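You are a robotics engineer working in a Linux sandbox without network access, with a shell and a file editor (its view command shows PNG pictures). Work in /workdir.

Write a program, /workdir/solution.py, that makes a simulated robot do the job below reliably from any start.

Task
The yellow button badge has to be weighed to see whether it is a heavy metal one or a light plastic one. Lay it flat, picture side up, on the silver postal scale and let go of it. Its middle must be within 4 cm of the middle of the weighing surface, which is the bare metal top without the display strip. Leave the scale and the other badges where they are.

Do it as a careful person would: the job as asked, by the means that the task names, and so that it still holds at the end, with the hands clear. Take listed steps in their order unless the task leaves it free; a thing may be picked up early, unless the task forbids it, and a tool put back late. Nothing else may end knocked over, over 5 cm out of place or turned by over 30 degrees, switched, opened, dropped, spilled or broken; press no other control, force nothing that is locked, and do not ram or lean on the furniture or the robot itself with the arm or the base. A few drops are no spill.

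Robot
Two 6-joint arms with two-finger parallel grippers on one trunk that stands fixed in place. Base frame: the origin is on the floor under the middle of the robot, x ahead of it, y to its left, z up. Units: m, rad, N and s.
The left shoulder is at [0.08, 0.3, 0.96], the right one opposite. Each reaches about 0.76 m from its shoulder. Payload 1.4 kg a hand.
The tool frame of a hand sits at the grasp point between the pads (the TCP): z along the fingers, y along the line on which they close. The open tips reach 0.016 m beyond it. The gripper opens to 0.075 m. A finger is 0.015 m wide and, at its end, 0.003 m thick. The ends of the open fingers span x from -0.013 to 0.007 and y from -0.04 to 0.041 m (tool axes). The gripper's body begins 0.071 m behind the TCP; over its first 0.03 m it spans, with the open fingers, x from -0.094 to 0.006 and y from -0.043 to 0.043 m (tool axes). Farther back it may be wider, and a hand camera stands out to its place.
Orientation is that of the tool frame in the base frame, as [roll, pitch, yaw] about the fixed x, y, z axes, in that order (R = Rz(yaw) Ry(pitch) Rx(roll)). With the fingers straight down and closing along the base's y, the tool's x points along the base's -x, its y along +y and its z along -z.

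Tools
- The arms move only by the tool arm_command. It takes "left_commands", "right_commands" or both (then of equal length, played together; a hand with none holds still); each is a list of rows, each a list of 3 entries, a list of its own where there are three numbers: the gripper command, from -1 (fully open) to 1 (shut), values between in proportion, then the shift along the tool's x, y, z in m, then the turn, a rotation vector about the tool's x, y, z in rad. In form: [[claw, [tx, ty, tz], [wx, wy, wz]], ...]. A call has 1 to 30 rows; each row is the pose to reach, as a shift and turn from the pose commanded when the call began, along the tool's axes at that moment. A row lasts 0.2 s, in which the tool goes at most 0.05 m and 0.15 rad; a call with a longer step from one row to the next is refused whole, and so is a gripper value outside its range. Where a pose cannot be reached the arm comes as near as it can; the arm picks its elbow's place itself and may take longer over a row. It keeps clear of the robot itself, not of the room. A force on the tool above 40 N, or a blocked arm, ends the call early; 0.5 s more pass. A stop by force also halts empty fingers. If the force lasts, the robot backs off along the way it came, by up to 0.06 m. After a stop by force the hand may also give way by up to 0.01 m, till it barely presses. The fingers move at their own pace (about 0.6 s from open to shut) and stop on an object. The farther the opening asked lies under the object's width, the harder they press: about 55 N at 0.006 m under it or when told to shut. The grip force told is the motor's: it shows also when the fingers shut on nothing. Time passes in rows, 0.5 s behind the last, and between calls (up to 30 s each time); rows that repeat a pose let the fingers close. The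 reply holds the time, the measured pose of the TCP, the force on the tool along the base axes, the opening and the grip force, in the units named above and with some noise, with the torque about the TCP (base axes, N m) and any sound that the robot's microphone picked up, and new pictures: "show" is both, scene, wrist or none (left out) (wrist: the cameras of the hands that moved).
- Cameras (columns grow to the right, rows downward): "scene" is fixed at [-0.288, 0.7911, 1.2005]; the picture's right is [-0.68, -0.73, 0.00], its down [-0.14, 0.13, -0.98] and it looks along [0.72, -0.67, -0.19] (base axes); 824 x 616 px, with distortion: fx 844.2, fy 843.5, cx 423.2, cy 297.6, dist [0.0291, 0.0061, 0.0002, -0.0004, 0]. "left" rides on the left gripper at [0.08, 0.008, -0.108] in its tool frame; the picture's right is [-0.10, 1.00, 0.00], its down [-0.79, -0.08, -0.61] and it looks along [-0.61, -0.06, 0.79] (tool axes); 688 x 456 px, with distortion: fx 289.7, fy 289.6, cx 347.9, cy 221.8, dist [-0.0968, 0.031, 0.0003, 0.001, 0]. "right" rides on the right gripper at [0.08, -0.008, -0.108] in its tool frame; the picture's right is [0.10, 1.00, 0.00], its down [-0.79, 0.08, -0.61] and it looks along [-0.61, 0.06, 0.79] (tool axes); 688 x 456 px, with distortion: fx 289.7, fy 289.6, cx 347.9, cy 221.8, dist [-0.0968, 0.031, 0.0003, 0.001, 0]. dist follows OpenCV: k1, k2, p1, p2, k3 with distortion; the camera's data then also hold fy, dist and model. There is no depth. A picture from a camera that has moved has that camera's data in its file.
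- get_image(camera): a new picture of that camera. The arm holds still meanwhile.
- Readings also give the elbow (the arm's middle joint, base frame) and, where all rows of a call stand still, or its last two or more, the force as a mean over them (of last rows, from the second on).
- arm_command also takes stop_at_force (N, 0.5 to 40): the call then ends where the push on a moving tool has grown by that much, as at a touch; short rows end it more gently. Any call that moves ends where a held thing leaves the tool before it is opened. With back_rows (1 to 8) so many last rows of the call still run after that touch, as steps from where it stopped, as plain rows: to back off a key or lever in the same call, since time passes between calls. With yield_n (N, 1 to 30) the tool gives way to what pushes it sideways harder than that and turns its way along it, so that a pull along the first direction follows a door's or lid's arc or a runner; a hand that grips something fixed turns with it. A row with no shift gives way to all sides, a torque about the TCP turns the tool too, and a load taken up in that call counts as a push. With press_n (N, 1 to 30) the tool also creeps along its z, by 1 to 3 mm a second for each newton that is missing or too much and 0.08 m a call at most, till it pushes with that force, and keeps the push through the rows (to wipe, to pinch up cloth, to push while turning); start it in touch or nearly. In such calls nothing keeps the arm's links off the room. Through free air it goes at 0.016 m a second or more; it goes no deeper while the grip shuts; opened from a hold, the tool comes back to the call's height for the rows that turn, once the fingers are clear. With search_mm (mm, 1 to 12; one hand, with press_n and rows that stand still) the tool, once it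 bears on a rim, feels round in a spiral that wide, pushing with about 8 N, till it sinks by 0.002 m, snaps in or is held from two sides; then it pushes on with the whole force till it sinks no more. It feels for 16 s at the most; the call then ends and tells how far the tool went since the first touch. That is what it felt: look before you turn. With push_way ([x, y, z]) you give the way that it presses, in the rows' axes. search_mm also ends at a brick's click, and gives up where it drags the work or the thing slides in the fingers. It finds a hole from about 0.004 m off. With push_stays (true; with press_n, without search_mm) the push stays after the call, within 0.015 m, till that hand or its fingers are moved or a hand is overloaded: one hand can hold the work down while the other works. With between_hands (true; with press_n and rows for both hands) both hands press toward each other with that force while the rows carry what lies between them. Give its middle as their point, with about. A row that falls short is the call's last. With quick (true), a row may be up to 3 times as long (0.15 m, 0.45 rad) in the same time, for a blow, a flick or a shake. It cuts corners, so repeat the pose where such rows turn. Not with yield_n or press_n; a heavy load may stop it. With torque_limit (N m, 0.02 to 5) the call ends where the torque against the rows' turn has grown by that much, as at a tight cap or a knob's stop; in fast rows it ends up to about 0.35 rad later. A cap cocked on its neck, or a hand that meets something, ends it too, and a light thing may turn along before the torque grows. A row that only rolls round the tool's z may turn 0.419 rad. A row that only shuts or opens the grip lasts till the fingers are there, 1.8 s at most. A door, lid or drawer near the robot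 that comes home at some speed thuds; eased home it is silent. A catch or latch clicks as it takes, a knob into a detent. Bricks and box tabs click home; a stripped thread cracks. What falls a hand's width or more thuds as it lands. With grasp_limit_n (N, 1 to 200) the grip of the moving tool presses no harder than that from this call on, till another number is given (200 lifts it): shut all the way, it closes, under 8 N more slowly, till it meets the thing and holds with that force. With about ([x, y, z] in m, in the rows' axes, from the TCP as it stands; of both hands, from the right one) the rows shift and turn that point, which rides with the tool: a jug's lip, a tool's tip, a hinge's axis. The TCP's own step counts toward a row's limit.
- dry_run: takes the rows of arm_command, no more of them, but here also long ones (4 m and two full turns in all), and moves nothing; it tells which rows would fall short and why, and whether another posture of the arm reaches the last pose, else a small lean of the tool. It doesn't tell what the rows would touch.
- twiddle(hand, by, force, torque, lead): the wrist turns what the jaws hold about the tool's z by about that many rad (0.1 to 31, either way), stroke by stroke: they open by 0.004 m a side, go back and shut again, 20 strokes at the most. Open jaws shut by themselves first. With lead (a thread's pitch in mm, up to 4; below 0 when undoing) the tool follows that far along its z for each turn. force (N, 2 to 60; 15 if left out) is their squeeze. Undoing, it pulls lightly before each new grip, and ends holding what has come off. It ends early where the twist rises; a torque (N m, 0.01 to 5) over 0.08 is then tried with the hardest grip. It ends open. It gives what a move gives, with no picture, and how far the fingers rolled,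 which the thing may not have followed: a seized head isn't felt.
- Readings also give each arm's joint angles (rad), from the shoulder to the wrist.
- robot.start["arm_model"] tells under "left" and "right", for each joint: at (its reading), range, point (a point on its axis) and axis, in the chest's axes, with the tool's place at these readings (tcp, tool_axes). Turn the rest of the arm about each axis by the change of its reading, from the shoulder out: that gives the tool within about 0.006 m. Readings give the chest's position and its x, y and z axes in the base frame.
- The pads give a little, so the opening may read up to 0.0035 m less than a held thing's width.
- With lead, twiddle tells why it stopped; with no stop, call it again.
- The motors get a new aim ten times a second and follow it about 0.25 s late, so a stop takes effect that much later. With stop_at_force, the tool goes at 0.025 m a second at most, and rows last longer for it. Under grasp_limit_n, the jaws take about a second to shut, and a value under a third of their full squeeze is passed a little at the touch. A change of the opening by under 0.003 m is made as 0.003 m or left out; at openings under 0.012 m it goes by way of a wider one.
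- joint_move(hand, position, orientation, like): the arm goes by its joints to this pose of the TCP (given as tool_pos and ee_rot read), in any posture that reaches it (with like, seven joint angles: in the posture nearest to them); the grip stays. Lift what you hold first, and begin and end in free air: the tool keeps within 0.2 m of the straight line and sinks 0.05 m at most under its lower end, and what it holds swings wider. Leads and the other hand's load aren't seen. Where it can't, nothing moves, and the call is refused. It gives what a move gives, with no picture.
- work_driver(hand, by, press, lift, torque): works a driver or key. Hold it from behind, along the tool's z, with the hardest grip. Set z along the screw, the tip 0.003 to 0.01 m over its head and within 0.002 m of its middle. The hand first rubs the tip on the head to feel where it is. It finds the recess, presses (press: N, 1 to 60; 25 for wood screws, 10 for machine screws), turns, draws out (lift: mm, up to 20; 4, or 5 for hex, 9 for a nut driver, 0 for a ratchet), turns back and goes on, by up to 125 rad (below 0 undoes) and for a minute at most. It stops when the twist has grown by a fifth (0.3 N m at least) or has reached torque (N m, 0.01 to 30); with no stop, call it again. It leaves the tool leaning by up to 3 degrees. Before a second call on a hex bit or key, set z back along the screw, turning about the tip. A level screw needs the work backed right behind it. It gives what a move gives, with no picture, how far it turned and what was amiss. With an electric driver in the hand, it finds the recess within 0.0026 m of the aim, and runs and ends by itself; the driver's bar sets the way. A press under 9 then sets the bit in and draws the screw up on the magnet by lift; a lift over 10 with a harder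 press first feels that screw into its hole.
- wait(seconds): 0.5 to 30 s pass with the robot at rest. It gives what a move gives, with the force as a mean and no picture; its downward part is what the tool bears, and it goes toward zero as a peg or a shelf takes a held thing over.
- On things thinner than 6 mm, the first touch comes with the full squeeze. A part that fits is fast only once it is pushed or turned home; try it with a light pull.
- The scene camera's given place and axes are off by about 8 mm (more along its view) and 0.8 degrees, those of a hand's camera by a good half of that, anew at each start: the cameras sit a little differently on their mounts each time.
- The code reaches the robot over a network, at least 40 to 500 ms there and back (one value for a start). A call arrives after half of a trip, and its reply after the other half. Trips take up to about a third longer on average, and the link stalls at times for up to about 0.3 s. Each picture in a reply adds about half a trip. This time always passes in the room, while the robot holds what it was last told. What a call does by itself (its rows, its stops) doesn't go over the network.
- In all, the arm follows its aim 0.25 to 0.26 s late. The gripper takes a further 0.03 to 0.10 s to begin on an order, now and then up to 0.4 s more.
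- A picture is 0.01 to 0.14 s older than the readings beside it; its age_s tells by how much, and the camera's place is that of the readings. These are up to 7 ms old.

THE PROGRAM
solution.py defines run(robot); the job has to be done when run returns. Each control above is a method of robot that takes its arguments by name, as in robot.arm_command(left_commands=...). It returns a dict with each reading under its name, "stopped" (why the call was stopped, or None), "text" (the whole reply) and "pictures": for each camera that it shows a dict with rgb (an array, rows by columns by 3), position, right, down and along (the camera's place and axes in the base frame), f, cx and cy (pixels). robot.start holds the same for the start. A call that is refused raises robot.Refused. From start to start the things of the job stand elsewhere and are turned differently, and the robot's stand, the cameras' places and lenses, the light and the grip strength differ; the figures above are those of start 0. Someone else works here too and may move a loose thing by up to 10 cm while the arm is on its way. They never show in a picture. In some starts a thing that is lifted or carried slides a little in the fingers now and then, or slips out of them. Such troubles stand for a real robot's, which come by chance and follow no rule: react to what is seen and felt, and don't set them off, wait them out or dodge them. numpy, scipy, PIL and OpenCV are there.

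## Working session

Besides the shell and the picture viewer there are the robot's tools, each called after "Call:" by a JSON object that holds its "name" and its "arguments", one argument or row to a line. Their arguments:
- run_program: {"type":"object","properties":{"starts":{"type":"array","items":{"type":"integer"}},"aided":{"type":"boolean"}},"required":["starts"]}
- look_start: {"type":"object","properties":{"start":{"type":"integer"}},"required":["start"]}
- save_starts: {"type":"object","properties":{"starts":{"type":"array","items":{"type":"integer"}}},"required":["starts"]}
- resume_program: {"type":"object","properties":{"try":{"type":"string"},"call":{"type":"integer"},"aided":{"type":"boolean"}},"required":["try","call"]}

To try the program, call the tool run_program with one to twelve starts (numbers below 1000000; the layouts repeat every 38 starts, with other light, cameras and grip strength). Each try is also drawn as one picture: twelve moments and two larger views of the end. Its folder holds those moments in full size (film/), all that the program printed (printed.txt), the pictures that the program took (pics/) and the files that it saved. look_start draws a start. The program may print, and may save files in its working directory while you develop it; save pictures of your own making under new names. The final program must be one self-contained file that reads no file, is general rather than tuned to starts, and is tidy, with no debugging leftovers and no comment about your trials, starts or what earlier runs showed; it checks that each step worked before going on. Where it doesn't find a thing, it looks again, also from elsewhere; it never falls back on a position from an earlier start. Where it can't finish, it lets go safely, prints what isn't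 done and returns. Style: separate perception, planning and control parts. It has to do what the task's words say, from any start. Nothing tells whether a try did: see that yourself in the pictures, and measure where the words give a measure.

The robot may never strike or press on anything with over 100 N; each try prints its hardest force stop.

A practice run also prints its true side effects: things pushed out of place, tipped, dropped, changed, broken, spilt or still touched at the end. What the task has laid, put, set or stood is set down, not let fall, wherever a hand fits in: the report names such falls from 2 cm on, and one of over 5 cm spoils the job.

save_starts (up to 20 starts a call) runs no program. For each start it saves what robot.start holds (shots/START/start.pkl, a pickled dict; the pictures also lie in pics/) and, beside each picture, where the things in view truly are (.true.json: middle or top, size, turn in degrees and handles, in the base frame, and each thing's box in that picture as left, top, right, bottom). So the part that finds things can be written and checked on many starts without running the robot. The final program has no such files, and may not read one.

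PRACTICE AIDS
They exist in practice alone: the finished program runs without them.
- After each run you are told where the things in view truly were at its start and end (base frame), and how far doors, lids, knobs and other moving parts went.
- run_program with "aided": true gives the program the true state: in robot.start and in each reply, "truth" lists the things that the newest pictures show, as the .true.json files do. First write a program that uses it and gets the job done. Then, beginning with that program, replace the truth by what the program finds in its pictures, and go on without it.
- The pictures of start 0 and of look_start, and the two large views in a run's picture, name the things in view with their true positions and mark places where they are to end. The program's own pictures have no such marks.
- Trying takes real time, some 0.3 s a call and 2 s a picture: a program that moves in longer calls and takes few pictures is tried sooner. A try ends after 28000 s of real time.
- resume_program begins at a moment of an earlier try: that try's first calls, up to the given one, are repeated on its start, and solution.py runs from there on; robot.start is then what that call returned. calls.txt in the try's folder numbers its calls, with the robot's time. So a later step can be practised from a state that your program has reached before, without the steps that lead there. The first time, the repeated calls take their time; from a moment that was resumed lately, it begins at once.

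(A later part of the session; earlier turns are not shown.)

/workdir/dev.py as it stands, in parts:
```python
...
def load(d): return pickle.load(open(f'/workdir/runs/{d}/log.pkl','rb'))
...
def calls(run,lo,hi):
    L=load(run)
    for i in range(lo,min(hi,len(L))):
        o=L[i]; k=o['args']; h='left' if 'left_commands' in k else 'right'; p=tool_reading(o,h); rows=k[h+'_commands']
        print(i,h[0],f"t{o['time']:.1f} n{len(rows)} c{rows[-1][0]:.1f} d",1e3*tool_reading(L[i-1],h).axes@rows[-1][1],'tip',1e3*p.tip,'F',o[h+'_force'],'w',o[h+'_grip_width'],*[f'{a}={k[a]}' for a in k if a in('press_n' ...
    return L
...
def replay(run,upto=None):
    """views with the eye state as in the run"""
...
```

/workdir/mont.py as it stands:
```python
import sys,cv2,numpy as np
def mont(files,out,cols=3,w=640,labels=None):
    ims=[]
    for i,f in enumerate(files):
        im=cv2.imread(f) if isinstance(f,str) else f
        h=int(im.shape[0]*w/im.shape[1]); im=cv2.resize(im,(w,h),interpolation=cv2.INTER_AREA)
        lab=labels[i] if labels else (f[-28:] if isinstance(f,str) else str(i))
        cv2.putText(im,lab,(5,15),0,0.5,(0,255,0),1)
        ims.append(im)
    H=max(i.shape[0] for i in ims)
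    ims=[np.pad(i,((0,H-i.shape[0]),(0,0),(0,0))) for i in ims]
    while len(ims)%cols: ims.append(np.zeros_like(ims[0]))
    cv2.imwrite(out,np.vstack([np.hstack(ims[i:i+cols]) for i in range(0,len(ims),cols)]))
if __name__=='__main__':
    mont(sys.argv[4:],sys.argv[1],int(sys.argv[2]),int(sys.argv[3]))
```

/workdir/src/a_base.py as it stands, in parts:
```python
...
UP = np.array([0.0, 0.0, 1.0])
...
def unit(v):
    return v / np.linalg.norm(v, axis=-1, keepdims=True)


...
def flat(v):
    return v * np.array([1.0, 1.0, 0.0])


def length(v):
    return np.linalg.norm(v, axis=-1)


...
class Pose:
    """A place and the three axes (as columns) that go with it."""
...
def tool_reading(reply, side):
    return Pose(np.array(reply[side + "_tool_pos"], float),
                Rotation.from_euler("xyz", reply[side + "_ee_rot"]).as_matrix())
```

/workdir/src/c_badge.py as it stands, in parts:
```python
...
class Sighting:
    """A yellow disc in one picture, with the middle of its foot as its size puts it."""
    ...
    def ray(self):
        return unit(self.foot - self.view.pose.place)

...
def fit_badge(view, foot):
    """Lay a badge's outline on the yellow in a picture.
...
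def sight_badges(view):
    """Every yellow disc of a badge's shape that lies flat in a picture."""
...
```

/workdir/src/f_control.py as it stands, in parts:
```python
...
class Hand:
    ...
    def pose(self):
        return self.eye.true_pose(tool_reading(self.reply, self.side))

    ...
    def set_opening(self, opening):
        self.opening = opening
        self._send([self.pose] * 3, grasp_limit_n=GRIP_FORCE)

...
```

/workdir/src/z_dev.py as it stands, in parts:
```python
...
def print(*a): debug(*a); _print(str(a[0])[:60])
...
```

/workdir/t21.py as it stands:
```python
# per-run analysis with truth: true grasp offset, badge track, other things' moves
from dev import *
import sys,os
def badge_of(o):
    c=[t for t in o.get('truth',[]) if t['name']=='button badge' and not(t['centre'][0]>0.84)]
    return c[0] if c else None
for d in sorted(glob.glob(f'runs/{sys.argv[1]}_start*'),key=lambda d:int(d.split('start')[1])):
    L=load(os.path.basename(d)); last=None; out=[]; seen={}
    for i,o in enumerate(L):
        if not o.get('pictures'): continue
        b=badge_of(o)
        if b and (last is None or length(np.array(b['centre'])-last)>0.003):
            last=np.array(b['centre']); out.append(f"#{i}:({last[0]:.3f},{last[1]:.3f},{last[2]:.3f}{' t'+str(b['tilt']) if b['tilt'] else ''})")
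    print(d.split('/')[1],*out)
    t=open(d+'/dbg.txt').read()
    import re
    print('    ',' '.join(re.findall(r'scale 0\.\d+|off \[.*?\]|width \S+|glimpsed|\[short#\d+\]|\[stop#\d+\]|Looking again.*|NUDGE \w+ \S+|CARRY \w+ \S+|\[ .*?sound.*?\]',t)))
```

Call:
{"name": "run_program", "arguments": {
  "starts": [13,15,16,17,18,20,21,22,24,26,52,47],
  "aided": true
}}

```text
start 13: the program ran to its end; ended at 143 s after 90 calls; force stops 0; side effects: none; picture: runs/011_start13/film.png
truly, at the start (base frame, m): button badge middle [0.596, 0.216, 0.883], turned -7.0 degrees; postal scale pan top [0.552, 0.023, 0.898], turned 90.0 degrees; badge blank middle [0.55, 0.37, 0.883], turned 100.0 degrees; badge blank middle [0.55, 0.425, 0.883], turned 50.0 degrees; rubber stamp middle [0.62, 0.343, 0.919], turned -90.0 degrees; badge blank middle [0.55, 0.48, 0.883], turned 0.0 degrees; postal scale middle [0.57, 0.023, 0.889], turned 90.0 degrees; postal scale tare button middle [0.656, 0.078, 0.899], slid to -0.0 (shut 0.0, open 0.002); band shirt middle [0.771, -0.425, 0.885], its own corners [[0.653, -0.285, 0.882], [0.882, -0.284, 0.882], [0.723, -0.371, 0.883], [0.818, -0.371, 0.885]], 33% lying open; open disc mailer middle [0.59, -0.67, 0.888], turned -90.0 degrees
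truly, at the end (base frame, m): button badge middle [0.552, 0.018, 0.901], turned -25.0 degrees; postal scale pan top [0.552, 0.023, 0.898], turned 90.0 degrees; badge blank middle [0.55, 0.37, 0.883], turned 100.0 degrees; badge blank middle [0.55, 0.425, 0.883], turned 50.0 degrees; rubber stamp middle [0.62, 0.343, 0.919], turned -90.0 degrees; badge blank middle [0.55, 0.48, 0.883], turned 0.0 degrees; postal scale middle [0.57, 0.023, 0.889], turned 90.0 degrees; postal scale tare button middle [0.656, 0.078, 0.899], slid to -0.0 (shut 0.0, open 0.002)
truly, parts that move: postal scale tare button slides from 0 (shut) to 2 (open) mm: -0 at the start, -0 to -0 on the way, -0 at the end
Looking again: the badge is not where it was
Done: the yellow badge lies on the scale.

start 15: the program ran to its end; ended at 250 s after 159 calls; force stops 0; side effects: none; picture: runs/011_start15/film.png
truly, at the start (base frame, m): button badge middle [0.551, 0.063, 0.883], turned -165.0 degrees; postal scale pan top [0.657, -0.1, 0.898], turned 90.0 degrees; badge blank middle [0.6, 0.48, 0.883], turned 0.0 degrees; rubber stamp middle [0.725, 0.22, 0.919], turned -90.0 degrees; postal scale middle [0.675, -0.1, 0.889], turned 90.0 degrees; band shirt middle [0.821, -0.425, 0.885], its own corners [[0.703, -0.285, 0.882], [0.932, -0.284, 0.882], [0.773, -0.371, 0.883], [0.868, -0.371, 0.885]], 33% lying open; open disc mailer middle [0.64, -0.67, 0.888], turned -90.0 degrees; postal scale tare button middle [0.761, -0.045, 0.899], slid to -0.0 (shut 0.0, open 0.002)
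truly, at the end (base frame, m): button badge middle [0.657, -0.096, 0.901], turned -164.0 degrees; postal scale pan top [0.657, -0.1, 0.898], turned 90.0 degrees; badge blank middle [0.6, 0.37, 0.883], turned 100.0 degrees; badge blank middle [0.6, 0.425, 0.883], turned 50.0 degrees; badge blank middle [0.6, 0.48, 0.883], turned 0.0 degrees; rubber stamp middle [0.725, 0.22, 0.919], turned -90.0 degrees; postal scale middle [0.675, -0.1, 0.889], turned 90.0 degrees
truly, parts that move: postal scale tare button slides from 0 (shut) to 2 (open) mm: -0 at the start, -0 to -0 on the way, -0 at the end
Looking again: the badge is not where it was
Done: the yellow badge lies on the scale.

start 16: the program ran to its end; ended at 118 s after 72 calls; force stops 0; side effects: none; picture: runs/011_start16/film.png
truly, at the start (base frame, m): button badge middle [0.616, 0.087, 0.883], turned 113.0 degrees; postal scale pan top [0.552, -0.129, 0.898], turned 90.0 degrees; badge blank middle [0.55, 0.37, 0.883], turned 100.0 degrees; badge blank middle [0.55, 0.425, 0.883], turned 50.0 degrees; badge blank middle [0.55, 0.48, 0.883], turned 0.0 degrees; postal scale middle [0.57, -0.129, 0.889], turned 90.0 degrees; rubber stamp middle [0.62, 0.191, 0.919], turned -90.0 degrees; postal scale tare button middle [0.656, -0.074, 0.899], slid to -0.0 (shut 0.0, open 0.002); band shirt middle [0.771, -0.425, 0.885], its own corners [[0.653, -0.285, 0.882], [0.882, -0.284, 0.882], [0.723, -0.371, 0.883], [0.818, -0.371, 0.885]], 33% lying open; open disc mailer middle [0.59, -0.67, 0.888], turned -90.0 degrees
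truly, at the end (base frame, m): button badge middle [0.545, -0.133, 0.901], turned 93.0 degrees; postal scale pan top [0.552, -0.129, 0.898], turned 90.0 degrees; badge blank middle [0.55, 0.37, 0.883], turned 100.0 degrees; badge blank middle [0.55, 0.425, 0.883], turned 50.0 degrees; rubber stamp middle [0.62, 0.191, 0.919], turned -90.0 degrees; badge blank middle [0.55, 0.48, 0.883], turned 0.0 degrees; postal scale middle [0.57, -0.129, 0.889], turned 90.0 degrees; postal scale tare button middle [0.656, -0.074, 0.899], slid to -0.0 (shut 0.0, open 0.002)
truly, parts that move: postal scale tare button slides from 0 (shut) to 2 (open) mm: -0 at the start, -0 to -0 on the way, -0 at the end
Done: the yellow badge lies on the scale.

start 17: the program ran to its end; ended at 101 s after 64 calls; force stops 0; side effects: none; picture: runs/011_start17/film.png
truly, at the start (base frame, m): button badge middle [0.5, 0.269, 0.883], turned 55.0 degrees; postal scale pan top [0.552, 0.085, 0.898], turned 90.0 degrees; badge blank middle [0.55, 0.48, 0.883], turned 0.0 degrees; badge blank middle [0.55, 0.425, 0.883], turned 50.0 degrees; badge blank middle [0.55, 0.37, 0.883], turned 100.0 degrees; band shirt middle [0.771, -0.425, 0.885], its own corners [[0.653, -0.285, 0.882], [0.882, -0.284, 0.882], [0.723, -0.371, 0.883], [0.818, -0.371, 0.885]], 33% lying open; open disc mailer middle [0.59, -0.67, 0.888], turned -90.0 degrees; postal scale middle [0.57, 0.085, 0.889], turned 90.0 degrees; rubber stamp middle [0.62, 0.405, 0.919], turned -90.0 degrees
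truly, at the end (base frame, m): button badge middle [0.554, 0.082, 0.901], turned 35.0 degrees; postal scale pan top [0.552, 0.085, 0.898], turned 90.0 degrees; badge blank middle [0.55, 0.37, 0.883], turned 100.0 degrees; badge blank middle [0.55, 0.425, 0.883], turned 50.0 degrees; badge blank middle [0.55, 0.48, 0.883], turned 0.0 degrees; rubber stamp middle [0.62, 0.405, 0.919], turned -90.0 degrees; postal scale middle [0.57, 0.085, 0.889], turned 90.0 degrees; postal scale tare button middle [0.656, 0.14, 0.899], slid to -0.0 (shut 0.0, open 0.002)
truly, parts that move: postal scale tare button slides from 0 (shut) to 2 (open) mm: -0 at the start, -0 to -0 on the way, -0 at the end
Done: the yellow badge lies on the scale.

start 18: the program ran to its end; ended at 109 s after 69 calls; force stops 0; side effects: none; picture: runs/011_start18/film.png
truly, at the start (base frame, m): button badge middle [0.581, 0.289, 0.883], turned -100.0 degrees; postal scale pan top [0.602, 0.011, 0.898], turned 90.0 degrees; badge blank middle [0.6, 0.37, 0.883], turned 100.0 degrees; badge blank middle [0.6, 0.425, 0.883], turned 50.0 degrees; badge blank middle [0.6, 0.48, 0.883], turned 0.0 degrees; rubber stamp middle [0.67, 0.331, 0.919], turned -90.0 degrees; postal scale middle [0.62, 0.011, 0.889], turned 90.0 degrees; postal scale tare button middle [0.706, 0.066, 0.899], slid to -0.0 (shut 0.0, open 0.002); band shirt middle [0.821, -0.425, 0.885], its own corners [[0.703, -0.285, 0.882], [0.932, -0.284, 0.882], [0.773, -0.371, 0.883], [0.868, -0.371, 0.885]], 33% lying open; open disc mailer middle [0.64, -0.67, 0.888], turned -90.0 degrees
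truly, at the end (base frame, m): button badge middle [0.596, 0.017, 0.901], turned -133.0 degrees; postal scale pan top [0.602, 0.011, 0.898], turned 90.0 degrees; badge blank middle [0.6, 0.37, 0.883], turned 100.0 degrees; badge blank middle [0.6, 0.425, 0.883], turned 50.0 degrees; rubber stamp middle [0.67, 0.331, 0.919], turned -90.0 degrees; badge blank middle [0.6, 0.48, 0.883], turned 0.0 degrees
truly, parts that move: postal scale tare button slides from 0 (shut) to 2 (open) mm: -0 at the start, -0 to -0 on the way, -0 at the end; badge press lever turns from -62 (shut) to 0 (open) degrees: -62 at the start, -62 to -62 on the way, -62 at the end
Done: the yellow badge lies on the scale.

start 20: the program ran to its end; ended at 202 s after 118 calls; force stops 0; side effects: none; picture: runs/011_start20/film.png
truly, at the start (base frame, m): button badge middle [0.588, 0.128, 0.883], turned -87.0 degrees; postal scale pan top [0.658, -0.1, 0.898], turned 90.0 degrees; badge blank middle [0.6, 0.48, 0.883], turned 0.0 degrees; rubber stamp middle [0.726, 0.22, 0.919], turned -90.0 degrees; postal scale middle [0.676, -0.1, 0.889], turned 90.0 degrees; open disc mailer middle [0.64, -0.67, 0.888], turned -90.0 degrees; band shirt middle [0.821, -0.425, 0.885], its own corners [[0.703, -0.285, 0.882], [0.932, -0.284, 0.882], [0.773, -0.371, 0.883], [0.868, -0.371, 0.885]], 33% lying open; postal scale tare button middle [0.762, -0.045, 0.899], slid to -0.0 (shut 0.0, open 0.002)
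truly, at the end (base frame, m): button badge middle [0.655, -0.104, 0.901], turned -115.0 degrees; postal scale pan top [0.658, -0.1, 0.898], turned 90.0 degrees; badge blank middle [0.6, 0.37, 0.883], turned 100.0 degrees; badge blank middle [0.6, 0.425, 0.883], turned 50.0 degrees; badge blank middle [0.6, 0.48, 0.883], turned 0.0 degrees; rubber stamp middle [0.726, 0.22, 0.919], turned -90.0 degrees; postal scale middle [0.676, -0.1, 0.889], turned 90.0 degrees
truly, parts that move: postal scale tare button slides from 0 (shut) to 2 (open) mm: -0 at the start, -0 to -0 on the way, -0 at the end
Done: the yellow badge lies on the scale.

start 21: the program ran to its end; ended at 129 s after 70 calls; force stops 0; side effects: none; picture: runs/011_start21/film.png
truly, at the start (base frame, m): button badge middle [0.633, 0.199, 0.883], turned -49.0 degrees; postal scale pan top [0.552, 0.035, 0.898], turned 90.0 degrees; badge blank middle [0.55, 0.37, 0.883], turned 100.0 degrees; rubber stamp middle [0.62, 0.355, 0.919], turned -90.0 degrees; badge blank middle [0.55, 0.48, 0.883], turned 0.0 degrees; postal scale middle [0.57, 0.035, 0.889], turned 90.0 degrees; postal scale tare button middle [0.656, 0.09, 0.899], slid to -0.0 (shut 0.0, open 0.002); band shirt middle [0.771, -0.425, 0.885], its own corners [[0.653, -0.285, 0.882], [0.882, -0.284, 0.882], [0.723, -0.371, 0.883], [0.818, -0.371, 0.885]], 33% lying open; open disc mailer middle [0.59, -0.67, 0.888], turned -90.0 degrees
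truly, at the end (base frame, m): button badge middle [0.547, 0.034, 0.901], turned -68.0 degrees; postal scale pan top [0.552, 0.035, 0.898], turned 90.0 degrees; badge blank middle [0.55, 0.37, 0.883], turned 100.0 degrees; badge blank middle [0.55, 0.425, 0.883], turned 50.0 degrees; rubber stamp middle [0.62, 0.355, 0.919], turned -90.0 degrees; badge blank middle [0.55, 0.48, 0.883], turned 0.0 degrees; postal scale middle [0.57, 0.035, 0.889], turned 90.0 degrees; postal scale tare button middle [0.656, 0.09, 0.899], slid to -0.0 (shut 0.0, open 0.002)
truly, parts that move: postal scale tare button slides from 0 (shut) to 2 (open) mm: -0 at the start, -0 to -0 on the way, -0 at the end
Done: the yellow badge lies on the scale.

start 22: the program ran to its end; ended at 358 s after 196 calls; force stops 0; side effects: none; picture: runs/011_start22/film.png
truly, at the start (base frame, m): button badge middle [0.602, 0.153, 0.883], turned -172.0 degrees; postal scale pan top [0.638, -0.1, 0.898], turned 90.0 degrees; badge blank middle [0.6, 0.37, 0.883], turned 100.0 degrees; badge blank middle [0.6, 0.425, 0.883], turned 50.0 degrees; badge blank middle [0.6, 0.48, 0.883], turned 0.0 degrees; rubber stamp middle [0.706, 0.22, 0.919], turned -90.0 degrees; postal scale middle [0.656, -0.1, 0.889], turned 90.0 degrees; postal scale tare button middle [0.742, -0.045, 0.899], slid to -0.0 (shut 0.0, open 0.002); band shirt middle [0.821, -0.425, 0.885], its own corners [[0.703, -0.285, 0.882], [0.932, -0.284, 0.882], [0.773, -0.371, 0.883], [0.868, -0.371, 0.885]], 33% lying open; open disc mailer middle [0.64, -0.67, 0.888], turned -90.0 degrees
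truly, at the end (base frame, m): button badge middle [0.638, -0.105, 0.901], turned 166.0 degrees; postal scale pan top [0.638, -0.1, 0.898], turned 90.0 degrees; badge blank middle [0.6, 0.37, 0.883], turned 100.0 degrees; badge blank middle [0.6, 0.425, 0.883], turned 50.0 degrees; badge blank middle [0.6, 0.48, 0.883], turned 0.0 degrees; rubber stamp middle [0.706, 0.22, 0.919], turned -90.0 degrees; postal scale middle [0.656, -0.1, 0.889], turned 90.0 degrees
truly, parts that move: postal scale tare button slides from 0 (shut) to 2 (open) mm: -0 at the start, -0 to -0 on the way, -0 at the end
Looking again: the badge is not where it was
Done: the yellow badge lies on the scale.

start 24: the program ran to its end; ended at 219 s after 116 calls; force stops 0; side effects: none; picture: runs/011_start24/film.png
truly, at the start (base frame, m): button badge middle [0.585, 0.196, 0.883], turned 172.0 degrees; postal scale pan top [0.602, -0.018, 0.898], turned 90.0 degrees; badge blank middle [0.6, 0.42, 0.883], turned 100.0 degrees; badge blank middle [0.6, 0.475, 0.883], turned 50.0 degrees; rubber stamp middle [0.67, 0.302, 0.919], turned -90.0 degrees; badge blank middle [0.6, 0.53, 0.883], turned 0.0 degrees; postal scale middle [0.62, -0.018, 0.889], turned 90.0 degrees; open disc mailer middle [0.64, -0.62, 0.888], turned -90.0 degrees; postal scale tare button middle [0.706, 0.037, 0.899], slid to -0.0 (shut 0.0, open 0.002); band shirt middle [0.821, -0.375, 0.885], its own corners [[0.703, -0.235, 0.882], [0.932, -0.234, 0.882], [0.773, -0.321, 0.883], [0.868, -0.321, 0.885]], 33% lying open
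truly, at the end (base frame, m): button badge middle [0.604, -0.007, 0.901], turned 138.0 degrees; postal scale pan top [0.602, -0.018, 0.898], turned 90.0 degrees; badge blank middle [0.6, 0.42, 0.883], turned 100.0 degrees; rubber stamp middle [0.67, 0.302, 0.919], turned -90.0 degrees; badge blank middle [0.6, 0.475, 0.883], turned 50.0 degrees; badge blank middle [0.6, 0.53, 0.883], turned 0.0 degrees; postal scale middle [0.62, -0.018, 0.889], turned 90.0 degrees
truly, parts that move: postal scale tare button slides from 0 (shut) to 2 (open) mm: -0 at the start, -0 to -0 on the way, -0 at the end
Looking again: stopped in row 4 (left hand): the held thing 
Done: the yellow badge lies on the scale.

start 26: the program ran to its end; ended at 103 s after 65 calls; force stops 0; side effects: none; picture: runs/011_start26/film.png
truly, at the start (base frame, m): button badge middle [0.556, 0.262, 0.883], turned 2.0 degrees; postal scale pan top [0.602, 0.057, 0.898], turned 90.0 degrees; badge blank middle [0.6, 0.475, 0.883], turned 50.0 degrees; rubber stamp middle [0.67, 0.377, 0.919], turned -90.0 degrees; badge blank middle [0.6, 0.53, 0.883], turned 0.0 degrees; postal scale middle [0.62, 0.057, 0.889], turned 90.0 degrees; postal scale tare button middle [0.706, 0.112, 0.899], slid to -0.0 (shut 0.0, open 0.002); open disc mailer middle [0.64, -0.62, 0.888], turned -90.0 degrees; band shirt middle [0.821, -0.375, 0.885], its own corners [[0.703, -0.235, 0.882], [0.932, -0.234, 0.882], [0.773, -0.321, 0.883], [0.868, -0.321, 0.885]], 33% lying open
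truly, at the end (base frame, m): button badge middle [0.596, 0.06, 0.901], turned -18.0 degrees; postal scale pan top [0.602, 0.057, 0.898], turned 90.0 degrees; badge blank middle [0.6, 0.42, 0.883], turned 100.0 degrees; badge blank middle [0.6, 0.475, 0.883], turned 50.0 degrees; rubber stamp middle [0.67, 0.377, 0.919], turned -90.0 degrees; badge blank middle [0.6, 0.53, 0.883], turned 0.0 degrees; postal scale middle [0.62, 0.057, 0.889], turned 90.0 degrees
truly, parts that move: postal scale tare button slides from 0 (shut) to 2 (open) mm: -0 at the start, -0 to -0 on the way, -0 at the end
Done: the yellow badge lies on the scale.

start 52: the program ran to its end; ended at 166 s after 96 calls; force stops 0; side effects: none; picture: runs/011_start52/film.png
truly, at the start (base frame, m): button badge middle [0.522, 0.206, 0.883], turned -30.0 degrees; postal scale pan top [0.511, -0.1, 0.898], turned 90.0 degrees; rubber stamp middle [0.579, 0.22, 0.919], turned -90.0 degrees; badge blank middle [0.55, 0.48, 0.883], turned 0.0 degrees; postal scale middle [0.529, -0.1, 0.889], turned 90.0 degrees; postal scale tare button middle [0.615, -0.045, 0.899], slid to -0.0 (shut 0.0, open 0.002); band shirt middle [0.771, -0.425, 0.885], its own corners [[0.653, -0.285, 0.882], [0.882, -0.284, 0.882], [0.723, -0.371, 0.883], [0.818, -0.371, 0.885]], 33% lying open; open disc mailer middle [0.59, -0.67, 0.888], turned -90.0 degrees
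truly, at the end (base frame, m): button badge middle [0.51, -0.1, 0.901], turned -49.0 degrees; postal scale pan top [0.511, -0.1, 0.898], turned 90.0 degrees; badge blank middle [0.55, 0.37, 0.883], turned 100.0 degrees; rubber stamp middle [0.579, 0.22, 0.919], turned -90.0 degrees; badge blank middle [0.55, 0.425, 0.883], turned 50.0 degrees; postal scale middle [0.529, -0.1, 0.889], turned 90.0 degrees; badge blank middle [0.55, 0.48, 0.883], turned 0.0 degrees; postal scale tare button middle [0.615, -0.045, 0.899], slid to -0.0 (shut 0.0, open 0.002)
truly, parts that move: postal scale tare button slides from 0 (shut) to 2 (open) mm: -0 at the start, -0 to -0 on the way, -0 at the end
Looking again: the badge is not where it was
Done: the yellow badge lies on the scale.

start 47: the program ran to its end; ended at 111 s after 69 calls; force stops 0; side effects: none; picture: runs/011_start47/film.png
truly, at the start (base frame, m): button badge middle [0.597, 0.058, 0.883], turned 25.0 degrees; postal scale pan top [0.509, -0.15, 0.898], turned 90.0 degrees; badge blank middle [0.55, 0.32, 0.883], turned 100.0 degrees; badge blank middle [0.55, 0.375, 0.883], turned 50.0 degrees; postal scale middle [0.527, -0.15, 0.889], turned 90.0 degrees; badge blank middle [0.55, 0.43, 0.883], turned 0.0 degrees; rubber stamp middle [0.577, 0.17, 0.919], turned -90.0 degrees; postal scale tare button middle [0.613, -0.095, 0.899], slid to -0.0 (shut 0.0, open 0.002); band shirt middle [0.771, -0.475, 0.885], its own corners [[0.653, -0.335, 0.882], [0.882, -0.334, 0.882], [0.723, -0.421, 0.883], [0.818, -0.421, 0.885]], 33% lying open
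truly, at the end (base frame, m): button badge middle [0.509, -0.148, 0.901], turned 9.0 degrees; postal scale pan top [0.509, -0.15, 0.898], turned 90.0 degrees; badge blank middle [0.55, 0.32, 0.883], turned 100.0 degrees; badge blank middle [0.55, 0.375, 0.883], turned 50.0 degrees; postal scale middle [0.527, -0.15, 0.889], turned 90.0 degrees; badge blank middle [0.55, 0.43, 0.883], turned 0.0 degrees; rubber stamp middle [0.577, 0.17, 0.919], turned -90.0 degrees; postal scale tare button middle [0.613, -0.095, 0.899], slid to -0.0 (shut 0.0, open 0.002)
truly, parts that move: postal scale tare button slides from 0 (shut) to 2 (open) mm: -0 at the start, -0 to -0 on the way, -0 at the end
Done: the yellow badge lies on the scale.
```

```bash
cd /workdir && python t21.py 011
```

```text
011_start13 #0:(0.596,0.216,0.883) #23:(0.510,0.237,0.883) #80:(0.552,0.018,0.901)
     scale 0.88 CARRY left 1.73 Looking again: the badge is not where it was scale 0.87 CARRY left 1.73 off [ 0.4 -0.1  0. ] width 36.80 scale 0.87
011_start15 #0:(0.551,0.063,0.883) #23:(0.619,0.019,0.883) #98:(0.533,0.041,0.883) #149:(0.657,-0.096,0.901)
     scale 0.84 CARRY right 1.60 Looking again: the badge is not where it was scale 0.85 CARRY left 0.90 off [ 5.  -0.8  0. ] off [-3.3  0.1  0. ] width 36.60 scale 0.84 CARRY right 1.59 off [ 0.1 -0.4  0. ] width 37.00 scale 0.85
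011_start16 #0:(0.616,0.087,0.883) #62:(0.545,-0.133,0.901)
     scale 0.80 CARRY left 1.35 off [-2.1 -0.   0. ] width 35.70 scale 0.82
011_start17 #0:(0.500,0.269,0.883) #54:(0.554,0.082,0.901)
     scale 0.85 CARRY left 1.79 off [ 0.7 -0.1  0. ] width 37.00 scale 0.86
011_start18 #0:(0.581,0.289,0.883) #59:(0.596,0.017,0.901)
     scale 0.75 CARRY left 1.64 off [2.5 0.1 0. ] width 35.90 scale 0.85
011_start20 #0:(0.588,0.128,0.883) #56:(0.541,0.048,0.883) #108:(0.655,-0.104,0.901)
     scale 0.83 CARRY left 1.66 off [0.1 1.6 0. ] width 36.50 scale 0.82 CARRY right 1.60 off [2.5 0.4 0. ] width 35.90 scale 0.83
011_start21 #0:(0.633,0.199,0.883) #60:(0.547,0.034,0.901)
     scale 0.89 CARRY left 1.73 off [-1.2  0.2  0. ] width 36.30 scale 0.90
011_start22 #0:(0.602,0.153,0.883) #55:(0.540,0.086,0.883) #72:(0.592,0.143,0.883) #132:(0.541,0.046,0.883) #186:(0.638,-0.105,0.901)
     scale 0.84 CARRY left 1.70 off [-1.   0.2  0. ] width 36.30 scale 0.83 CARRY right 1.63 Looking again: the badge is not where it was scale 0.83 CARRY left 1.62 off [0.6 0.1 0. ] width 36.70 scale 0.83 CARRY right 1.59 off [1.7 0.6 0. ] width 36.70 scale 0.86
011_start24 #0:(0.585,0.196,0.883) #51:(0.592,0.027,0.901) #106:(0.604,-0.007,0.901)
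     scale 0.75 CARRY left 1.64 off [-4.7  0.6  0. ] width 34.30 [stop#45] Looking again: stopped in row 4 (left hand): the held thing left the tool; the commanded pose is now the measured one scale 0.73 CARRY left 1.64 off [-2.5  0.9  0. ] width 36.00 scale 0.78
011_start26 #0:(0.556,0.262,0.883) #55:(0.596,0.060,0.901)
     scale 0.85 CARRY left 1.68 off [-0.   0.4  0. ] width 36.70 scale 0.85
011_start47 #0:(0.597,0.058,0.883) #59:(0.509,-0.148,0.901)
     scale 0.68 CARRY right 1.42 off [-3.5 -0.5  0. ] width 36.00 scale 0.69
011_start52 #0:(0.522,0.206,0.883) #23:(0.493,0.124,0.883) #86:(0.510,-0.100,0.901)
     scale 0.55 CARRY left 1.64 Looking again: the badge is not where it was scale 0.66 CARRY right 1.68 off [-0.8 -0.1  0. ] width 35.90 scale 0.66
```

```bash
cd /workdir; cut -c1-200 runs/011_start24/dbg.txt; python - <<'EOF'
from dev import *
L=calls('011_start24',24,48)
print(L[45]['text'])
EOF
cut -c1-200 runs/011_start15/dbg.txt | sed -n 8,28p
```

```text
#6 #8 #10 #12 #14 #16 scale 0.75
stamp [0.3 0.2] 0.61

badge [592.4 191.1 881. ] pan [602. -24. 899.]
CARRY left 1.64 (0.592,0.191) r0.544 aside -0 lean 42 roll 0 spare 124 -> (0.602,-0.024) r0.631 aside 0 lean 42 roll 0 spare 35 corners 2
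#18 sight [ 4.1 -5.8  5.9] miss 0.53
#22 sight [-1.9 -4.5 11.8] miss 0.90
#24 sight [-3.9 -3.6 14. ] miss 1.17
touch [6.4 6.6 4.5 3.4 3.  2.6 2. ] [1.5 0.2] [-1.2, 1.2, 4.2]
#36 sight [-7.  -2.5 16. ] miss 0.88
off [-4.7  0.6  0. ]
width 34.30
leg -1 leg 0 leg 0 leg 2 [stop#45] Looking again: stopped in row 4 (left hand): the held thing left the tool; the commanded pose is now the measured one
#51 #53 #55 #57 #59 #61 scale 0.73
stamp [0.4 0.2] 0.92

badge [590.8  22.1 899. ] pan [606. -24. 899.]
CARRY left 1.64 (0.591,0.022) r0.599 aside 0 lean 42 roll 0 spare 66 -> (0.606,-0.024) r0.635 aside 0 lean 42 roll 0 spare 32 corners 2
#63 sight [  9.5 -15.5   8.1] miss 0.78
#67 sight [  2.8 -12.2  14.2] miss 1.09
#70 sight [  0.3 -10.1  17.1] miss 1.59
touch [ 6.   5.9  6.1  6.8  5.3 -0.   1.1 -0.  -0.2 -0.2 -0.7] [ 2.  -1.5] [-3.8, 2.2, 0.9]
#83 sight [ 0.5 -9.7 16.9] miss 1.45
off [-2.5  0.9  0. ]
width 36.00
leg -3 leg 3 touch [4.3 2.3 2.1 1.7 1.2] [ 0.8 -0.4] [-6.0, 2.8, 0.1]
#106 #108 #110 #112 #114 #116 scale 0.78
stamp [0.3 0.2] 0.55

badge [602.4 -11.7 899. ] pan [606. -24. 899.]
Done: the yellow badge lies on the scale.
24 l t52.2 n1 c-0.4 d [0. 0. 0.] tip [593.08 186.32 912.85] F [1.4, -0.4, 0.8] w 0.052 show=wrist 
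25 l t54.2 n4 c-0.4 d [-2.83  1.04 -6.18] tip [589.75 187.08 902.64] F [5.0, -1.4, 1.4] w 0.052 
26 l t55.7 n3 c-0.4 d [0.47 0.24 4.02] tip [589.62 187.19 902.42] F [-1.2, 0.2, -1.0] w 0.052 
27 l t57.2 n3 c-0.4 d [0.57 0.14 4.22] tip [589.19 186.5  903.21] F [-0.9, -0.6, -1.4] w 0.052 
28 l t58.8 n3 c-0.4 d [0.97 0.74 3.42] tip [589.26 186.86 904.3 ] F [1.1, -0.6, -1.0] w 0.052 
29 l t60.0 n2 c-0.4 d [ 0.87  0.44 -4.04] tip [589.36 187.26 904.1 ] F [-1.3, 0.2, -0.9] w 0.052 
30 l t61.4 n2 c-0.4 d [ 0.77  0.04 -4.04] tip [593.54 187.   904.28] F [-0.2, -0.5, 0.6] w 0.052 
31 l t62.7 n2 c-0.4 d [-3.03  0.24 -3.9 ] tip [590.34 186.22 902.19] F [-2.0, -0.2, -2.7] w 0.052 
32 l t64.0 n2 c-0.4 d [-0.03  1.04 -3.97] tip [589.81 187.12 901.07] F [1.4, -0.1, 0.6] w 0.052 
33 l t65.3 n2 c-0.4 d [ 0.47  0.24 -3.99] tip [590.93 188.6  900.67] F [-0.7, -0.4, 2.7] w 0.052 
34 l t66.6 n2 c-0.4 d [-0.63 -1.26 -3.98] tip [591.6  187.08 900.31] F [-0.6, 0.2, 3.1] w 0.052 
35 l t67.9 n2 c-0.4 d [-1.23  0.24 -3.96] tip [591.7  187.47 899.71] F [-1.2, 1.2, 4.2] w 0.052 
36 l t69.1 n1 c-0.4 d [0. 0. 0.] tip [591.59 186.95 899.71] F [-2.9, 1.3, 3.5] w 0.052 show=wrist 
37 l t71.7 n3 c1.0 d [0. 0. 0.] tip [593.86 186.26 900.3 ] F [-5.6, 1.8, 1.7] w 0.0343 
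38 l t74.0 n7 c1.0 d [ 0.   -0.   29.43] tip [588.33 188.22 907.19] F [-2.6, 0.3, -1.8] w 0.0343 
39 l t76.2 n6 c1.0 d [ 4.9  -1.8  22.23] tip [591.67 187.43 925.25] F [0.8, -0.6, -1.7] w 0.0343 
40 l t78.0 n5 c1.0 d [  4.51 -39.17   4.44] tip [599.55 150.03 946.29] F [-4.8, 1.5, -0.7] w 0.0343 
41 l t79.5 n3 c1.0 d [ -2.79  -2.27 -16.26] tip [594.18 145.76 928.9 ] F [-5.1, 1.6, -1.1] w 0.0343 
42 l t81.7 n6 c1.0 d [  3.83 -40.53   0.74] tip [598.63 108.96 929.74] F [-4.3, 1.1, -1.2] w 0.0343 
43 l t83.8 n6 c1.0 d [  1.38 -46.89  -0.06] tip [600.95  58.93 929.39] F [-8.0, 3.7, -2.2] w 0.0343 
44 l t85.9 n6 c1.0 d [  1.05 -40.07   0.34] tip [603.22  18.67 931.95] F [-6.3, 3.7, -2.0] w 0.0343 
45 l t88.7 n6 c1.0 d [  0.64 -42.86  -2.26] tip [601.48 -11.61 928.31] F [0.1, -0.2, 0.1] w 0.0 stopped in row 4 (left hand): the held thing left the tool;  stopped in row 4 (left hand): the held thing left the tool; the commanded pose is now the measured one
46 l t90.8 n6 c1.0 d [ 0.   -0.   63.38] tip [600.05 -10.94 991.24] F [-10.6, 6.7, -4.7] w 0.0 
47 l t94.7 n15 c1.0 d [-235.2   307.82  110.24] tip [ 367.05  296.67 1097.91] F [1.1, -0.3, -0.2] w 0.0 
time: 88.7
left_tool_pos: [0.5951, -0.0083, 0.9435]
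left_ee_rot: [3.14, 0.839, 2.66]
left_force: [0.1, -0.2, 0.1]
left_wrist_torque: [-0.01, 0.05, -0.01]
left_grip_width: 0.0
left_gripper_force: 0.1
left_joint angles: [0.531, 0.836, 0.0, 0.976, 0.49, 1.609, 0.033]
left_elbow: [0.2461, 0.1907, 1.1369]
right_tool_pos: [0.3612, -0.2982, 1.1203]
right_ee_rot: [-3.131, 0.497, -2.934]
right_force: [0.7, -0.7, -1.3]
right_wrist_torque: [0.02, 0.02, 0.0]
right_grip_width: 0.0751
right_gripper_force: 0.1
right_joint angles: [-0.019, -0.04, 0.0, 1.314, 1.379, 1.473, -0.201]
right_elbow: [0.0689, -0.3, 1.2239]
left joints allow a turn about the tool's z of: [2.094, -1.92]
chest position: [-0.0001, -0.0001, 0.9599]
chest axes: [[1.0, 0.0, 0.0], [0.0, 1.0, 0.0], [0.0, 0.0, 1.0]]
stopped in row 4 (left hand): the held thing left the tool; the commanded pose is now the measured one
#29 #31 #33 #35 #37 #39 scale 0.85
stamp [0.5 0.5] 1.00

badge [619.9  21.4 878.5] pan [658.  -96.  896.5]
CARRY left 0.90 (0.620,0.021) r0.625 aside -30 lean 48 roll 0 spare 22 -> (0.540,0.040) r0.546 aside 0 lean 48 roll 0 spare 116 corners 2
#41 sight [-0.2 -0.4  0.9] miss 0.09
#46 sight [ 1.2 -2.4 -1.8] miss 0.69
#48 sight [ 1.8 -3.4 -2.6] miss 0.39
touch [ 4.4  0.9 -1.9 -2.8 -2.4 -3.  -3.2] [ 0.8 -0.7] [-9.0, 4.3, 3.1]
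#59 sight [ 4.7 -8.9 -5.6] miss 0.87
off [ 5.  -0.8  0. ]
#66 sight [ 4.8 -9.  -5.5] miss 0.71
touch [10.2  3.4  1.3  1.4  0.9  1. ] [ 0.8 -0.9] [4.2, -1.4, 1.6]
#77 sight [ 3.8 -7.1 -4.7] miss 0.55
off [-3.3  0.1  0. ]
width 36.60
leg 1 leg 4 touch [ 3.5 -0.2 -0.3 -0.6 -0.8] [ 2.7 -1.5] [-3.0, 0.7, 3.0]
#98 #100 #102 #104 #106 #108 scale 0.84
stamp [0.5 0.5] 0.99

badge [533.5  43.8 878.5] pan [658.  -96.  896.5]
```

View /workdir/runs/011_start24/film.png

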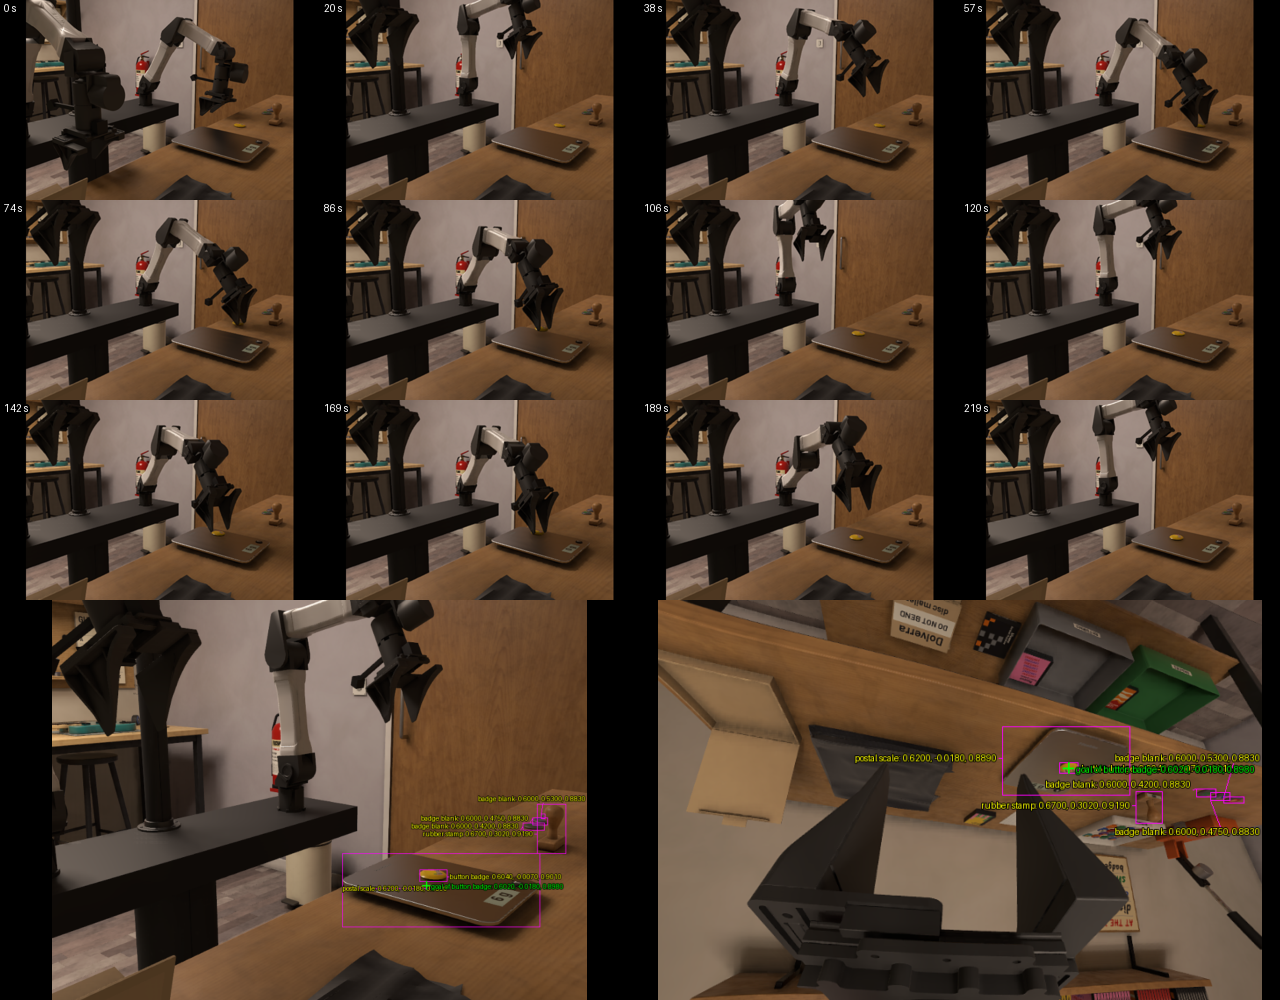

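```bash
cd /workdir && cat > t22.py <<'EOF'
# collect sightings before each grasp
from dev import *
import dev,os,sys
dev.debug=lambda *a,**k:None
from multiprocessing import Pool
def job(d):
    run=os.path.basename(d); L,V,eye=replay(run); out=[]
    for i,o in enumerate(L):
        if i<2 or 'grasp_limit_n' not in o['args']: continue
        h='left' if 'left_commands' in o['args'] else 'right'
        if not(0.03<o[h+'_grip_width']<0.04) or 'show' not in L[i-1]['args']: continue
        idx=[j for j in sorted(V) if j<i][-4:]
        v=V[i-1]; seat=eye[h].seat; ax=v.pose.axes@seat.axes.T; tool=Pose(tool_reading(L[i-1],h).place,ax); tip=tool.tip
        f=unit(flat(ax[:,2])); R=np.array([f,np.cross(UP,f),UP]); lean=np.degrees(np.arccos(-ax[2,2]))
        S=[]
        for j in idx:
            c=sight_badges(V[j]); s=min(c,key=lambda s:length(s.foot-tip),default=None)
            if s is None or length(s.foot-tip)>.04:
                ft,m=fit_badge(V[j],tip-.002*UP); s=Sighting(V[j],ft) if m>.5 else None
            S.append(None if s is None else dict(foot=R@(s.foot-tip),cam=R@(V[j].pose.place-tip)))
        out.append(dict(run=run,i=i,lean=lean,S=S,w=o[h+'_grip_width'],creep=R@(tool_reading(o,h).tip-tool_reading(L[i-1],h).tip)))
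    return out
D=sorted(glob.glob('runs/009_*')+glob.glob('runs/01[01]_*'))
with Pool(os.cpu_count()) as p: G=sum(p.map(job,D),[])
pickle.dump(G,open('tmp/grasps.pkl','wb'))
EOF
nproc; time python t22.py; cat > t23.py <<'EOF'
from dev import *
G=pickle.load(open('tmp/grasps.pkl','rb'))
np.set_printoptions(precision=1)
for g in sorted(G,key=lambda g:g['lean']):
    r=[]
    for s in g['S'][1:]:
        r.append('   --   ' if s is None else f"{1e3*s['foot'][0]:5.1f},{1e3*s['foot'][2]:5.1f}")
    s=g['S'][-1]; pin=np.nan
    if s: ray=s['foot']-s['cam']; pin=1e3*(s['cam']+ray*(-.002-s['cam'][2])/ray[2])[0]
    print(g['run'][1:].replace('start',''),f"L{g['lean']:.0f}",*r,f"pin {pin:5.1f} w {1e3*g['w']:.1f} creep {1e3*g['creep'][0]:.1f}",sep=' | ')
EOF
python t23.py
```

```text
2
11_17 | L30 |  -2.1,  1.0 |  -0.0, -0.9 |   3.3, -4.4 | pin  -1.0 w 37.0 creep 5.9
10_2 | L30 |  -2.2,  1.0 |   0.3, -1.1 |   2.9, -3.6 | pin  -0.1 w 35.6 creep 3.7
10_5 | L30 |  -1.5, -0.6 |  -0.9, -1.0 |   0.9, -3.1 | pin  -0.9 w 35.9 creep 5.0
11_22 | L30 |  -1.7, -1.1 |   0.7, -2.8 |   1.0, -4.1 | pin  -2.7 w 36.3 creep 0.2
11_20 | L30 |  -1.1,  0.2 |  -0.1, -0.6 |   1.1, -3.2 | pin  -1.0 w 36.5 creep 0.3
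10_7 | L30 |  -0.4, -1.2 |   1.5, -2.6 |   2.2, -3.7 | pin  -0.9 w 36.9 creep 0.1
10_11 | L31 |  -2.3,  3.8 |  -0.4,  0.9 |  12.2, -8.9 | pin  -0.8 w 36.6 creep 0.5
11_22 | L31 |  -2.3,  1.4 |   0.9, -1.1 |   2.5, -3.9 | pin  -1.0 w 36.7 creep 0.4
10_12 | L35 |   1.0, -0.0 |   3.3, -1.4 |   5.8, -4.4 | pin   0.3 w 36.8 creep 1.9
11_13 | L35 |  -1.1, -0.8 |   1.1, -2.2 |   3.1, -3.7 | pin  -0.7 w 36.8 creep 3.9
09_6 | L36 |  -2.5, -1.6 |  -0.5, -2.5 |   0.8, -3.7 | pin  -3.1 w 36.8 creep 0.2
10_10 | L36 |  -0.5, -1.0 |   1.6, -2.2 |   4.6, -4.1 | pin  -0.5 w 36.1 creep 2.3
11_21 | L36 |  -2.3, -1.2 |   1.7, -3.9 |   3.6, -4.7 | pin  -2.5 w 36.3 creep 1.1
09_25 | L39 |   2.4,  0.8 |   4.5, -1.4 |   8.4, -3.9 | pin   3.3 w 35.9 creep 4.9
11_52 | L39 |  -1.9, -0.7 |  -1.1, -0.2 |   2.1, -3.3 | pin  -1.2 w 35.9 creep 0.3
11_26 | L39 |  -0.1, -2.0 |   2.1, -2.8 |   4.2, -3.9 | pin  -1.4 w 36.7 creep 3.8
11_24 | L42 |  -4.5, -1.9 |  -3.0, -2.2 |  -2.3, -3.1 | pin  -5.6 w 34.3 creep 2.4
11_22 | L43 |  -0.6,  0.3 |   1.9, -1.5 |   6.6, -4.0 | pin   0.4 w 36.7 creep 0.6
09_25 | L43 |  -3.3, -0.0 |  -0.9, -1.1 |   3.0, -3.7 | pin  -2.2 w 35.9 creep -0.2
11_18 | L43 |   1.4, -1.4 |   4.1, -2.4 |   7.7, -3.8 | pin   1.4 w 35.9 creep 2.4
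11_24 | L43 |  -6.3,  1.3 |  -5.3,  1.4 |  -4.3, -1.9 | pin  -3.9 w 36.0 creep -0.0
10_14 | L43 |  -0.5,  0.4 |   1.9, -1.5 |   6.4, -3.3 | pin   2.1 w 35.7 creep 1.7
11_20 | L45 |   0.8,  0.2 |   2.8, -1.5 |   7.5, -3.6 | pin   1.5 w 35.9 creep 1.8
10_4 | L45 |   1.2, -1.3 |   3.4, -1.9 |   8.6, -3.6 | pin   2.2 w 36.5 creep 2.7
10_4 | L45 |   0.3, -1.7 |   3.9, -2.0 |   6.6, -3.9 | pin  -1.6 w 37.0 creep 0.2
11_15 | L45 |  -2.3, -0.3 |   1.2, -1.8 |   3.6, -3.2 | pin  -1.3 w 37.0 creep 1.6
10_8 | L46 |  -4.2,  3.1 |   0.9, -0.6 |   7.5, -3.6 | pin   0.3 w 36.7 creep -0.8
10_1 | L46 |   1.2, -1.8 |   2.4, -2.3 |   5.6, -3.2 | pin   0.8 w 36.9 creep 2.1
11_15 | L48 |  12.5, -6.0 |  -5.0, -1.2 |   1.3, -3.3 | pin  -6.3 w 36.6 creep 0.0
11_47 | L49 |  -0.4, -3.8 |   2.3, -4.0 |   3.3, -4.2 | pin  -7.6 w 36.0 creep 0.1
09_6 | L49 |   0.1, -2.0 |   4.3, -3.3 |   8.3, -3.9 | pin  -1.3 w 36.7 creep 1.5
10_3 | L49 |   4.1, -3.6 |   5.9, -3.0 |   9.3, -3.4 | pin   0.4 w 36.7 creep 0.0
11_16 | L49 |  -2.1, -2.3 |   0.3, -2.6 |   3.2, -3.4 | pin  -4.2 w 35.7 creep 0.0
10_9 | L49 |   0.4, -1.9 |   3.0, -1.6 |   4.5, -3.4 | pin  -1.7 w 36.2 creep 0.8
09_23 | L51 |   1.2, -1.8 |   2.8, -2.2 |  10.8, -3.4 | pin   0.8 w 36.9 creep 0.8
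09_0 | L52 |   4.1, -4.0 |   5.7, -3.0 |  13.1, -4.1 | pin  -4.1 w 36.5 creep -1.0
09_27 | L52 |  -1.0, -0.6 |   0.9, -2.5 |   5.3, -3.1 | pin  -2.7 w 36.3 creep 0.0
real	0m27.554s
user	0m48.513s
sys	0m1.736s
```

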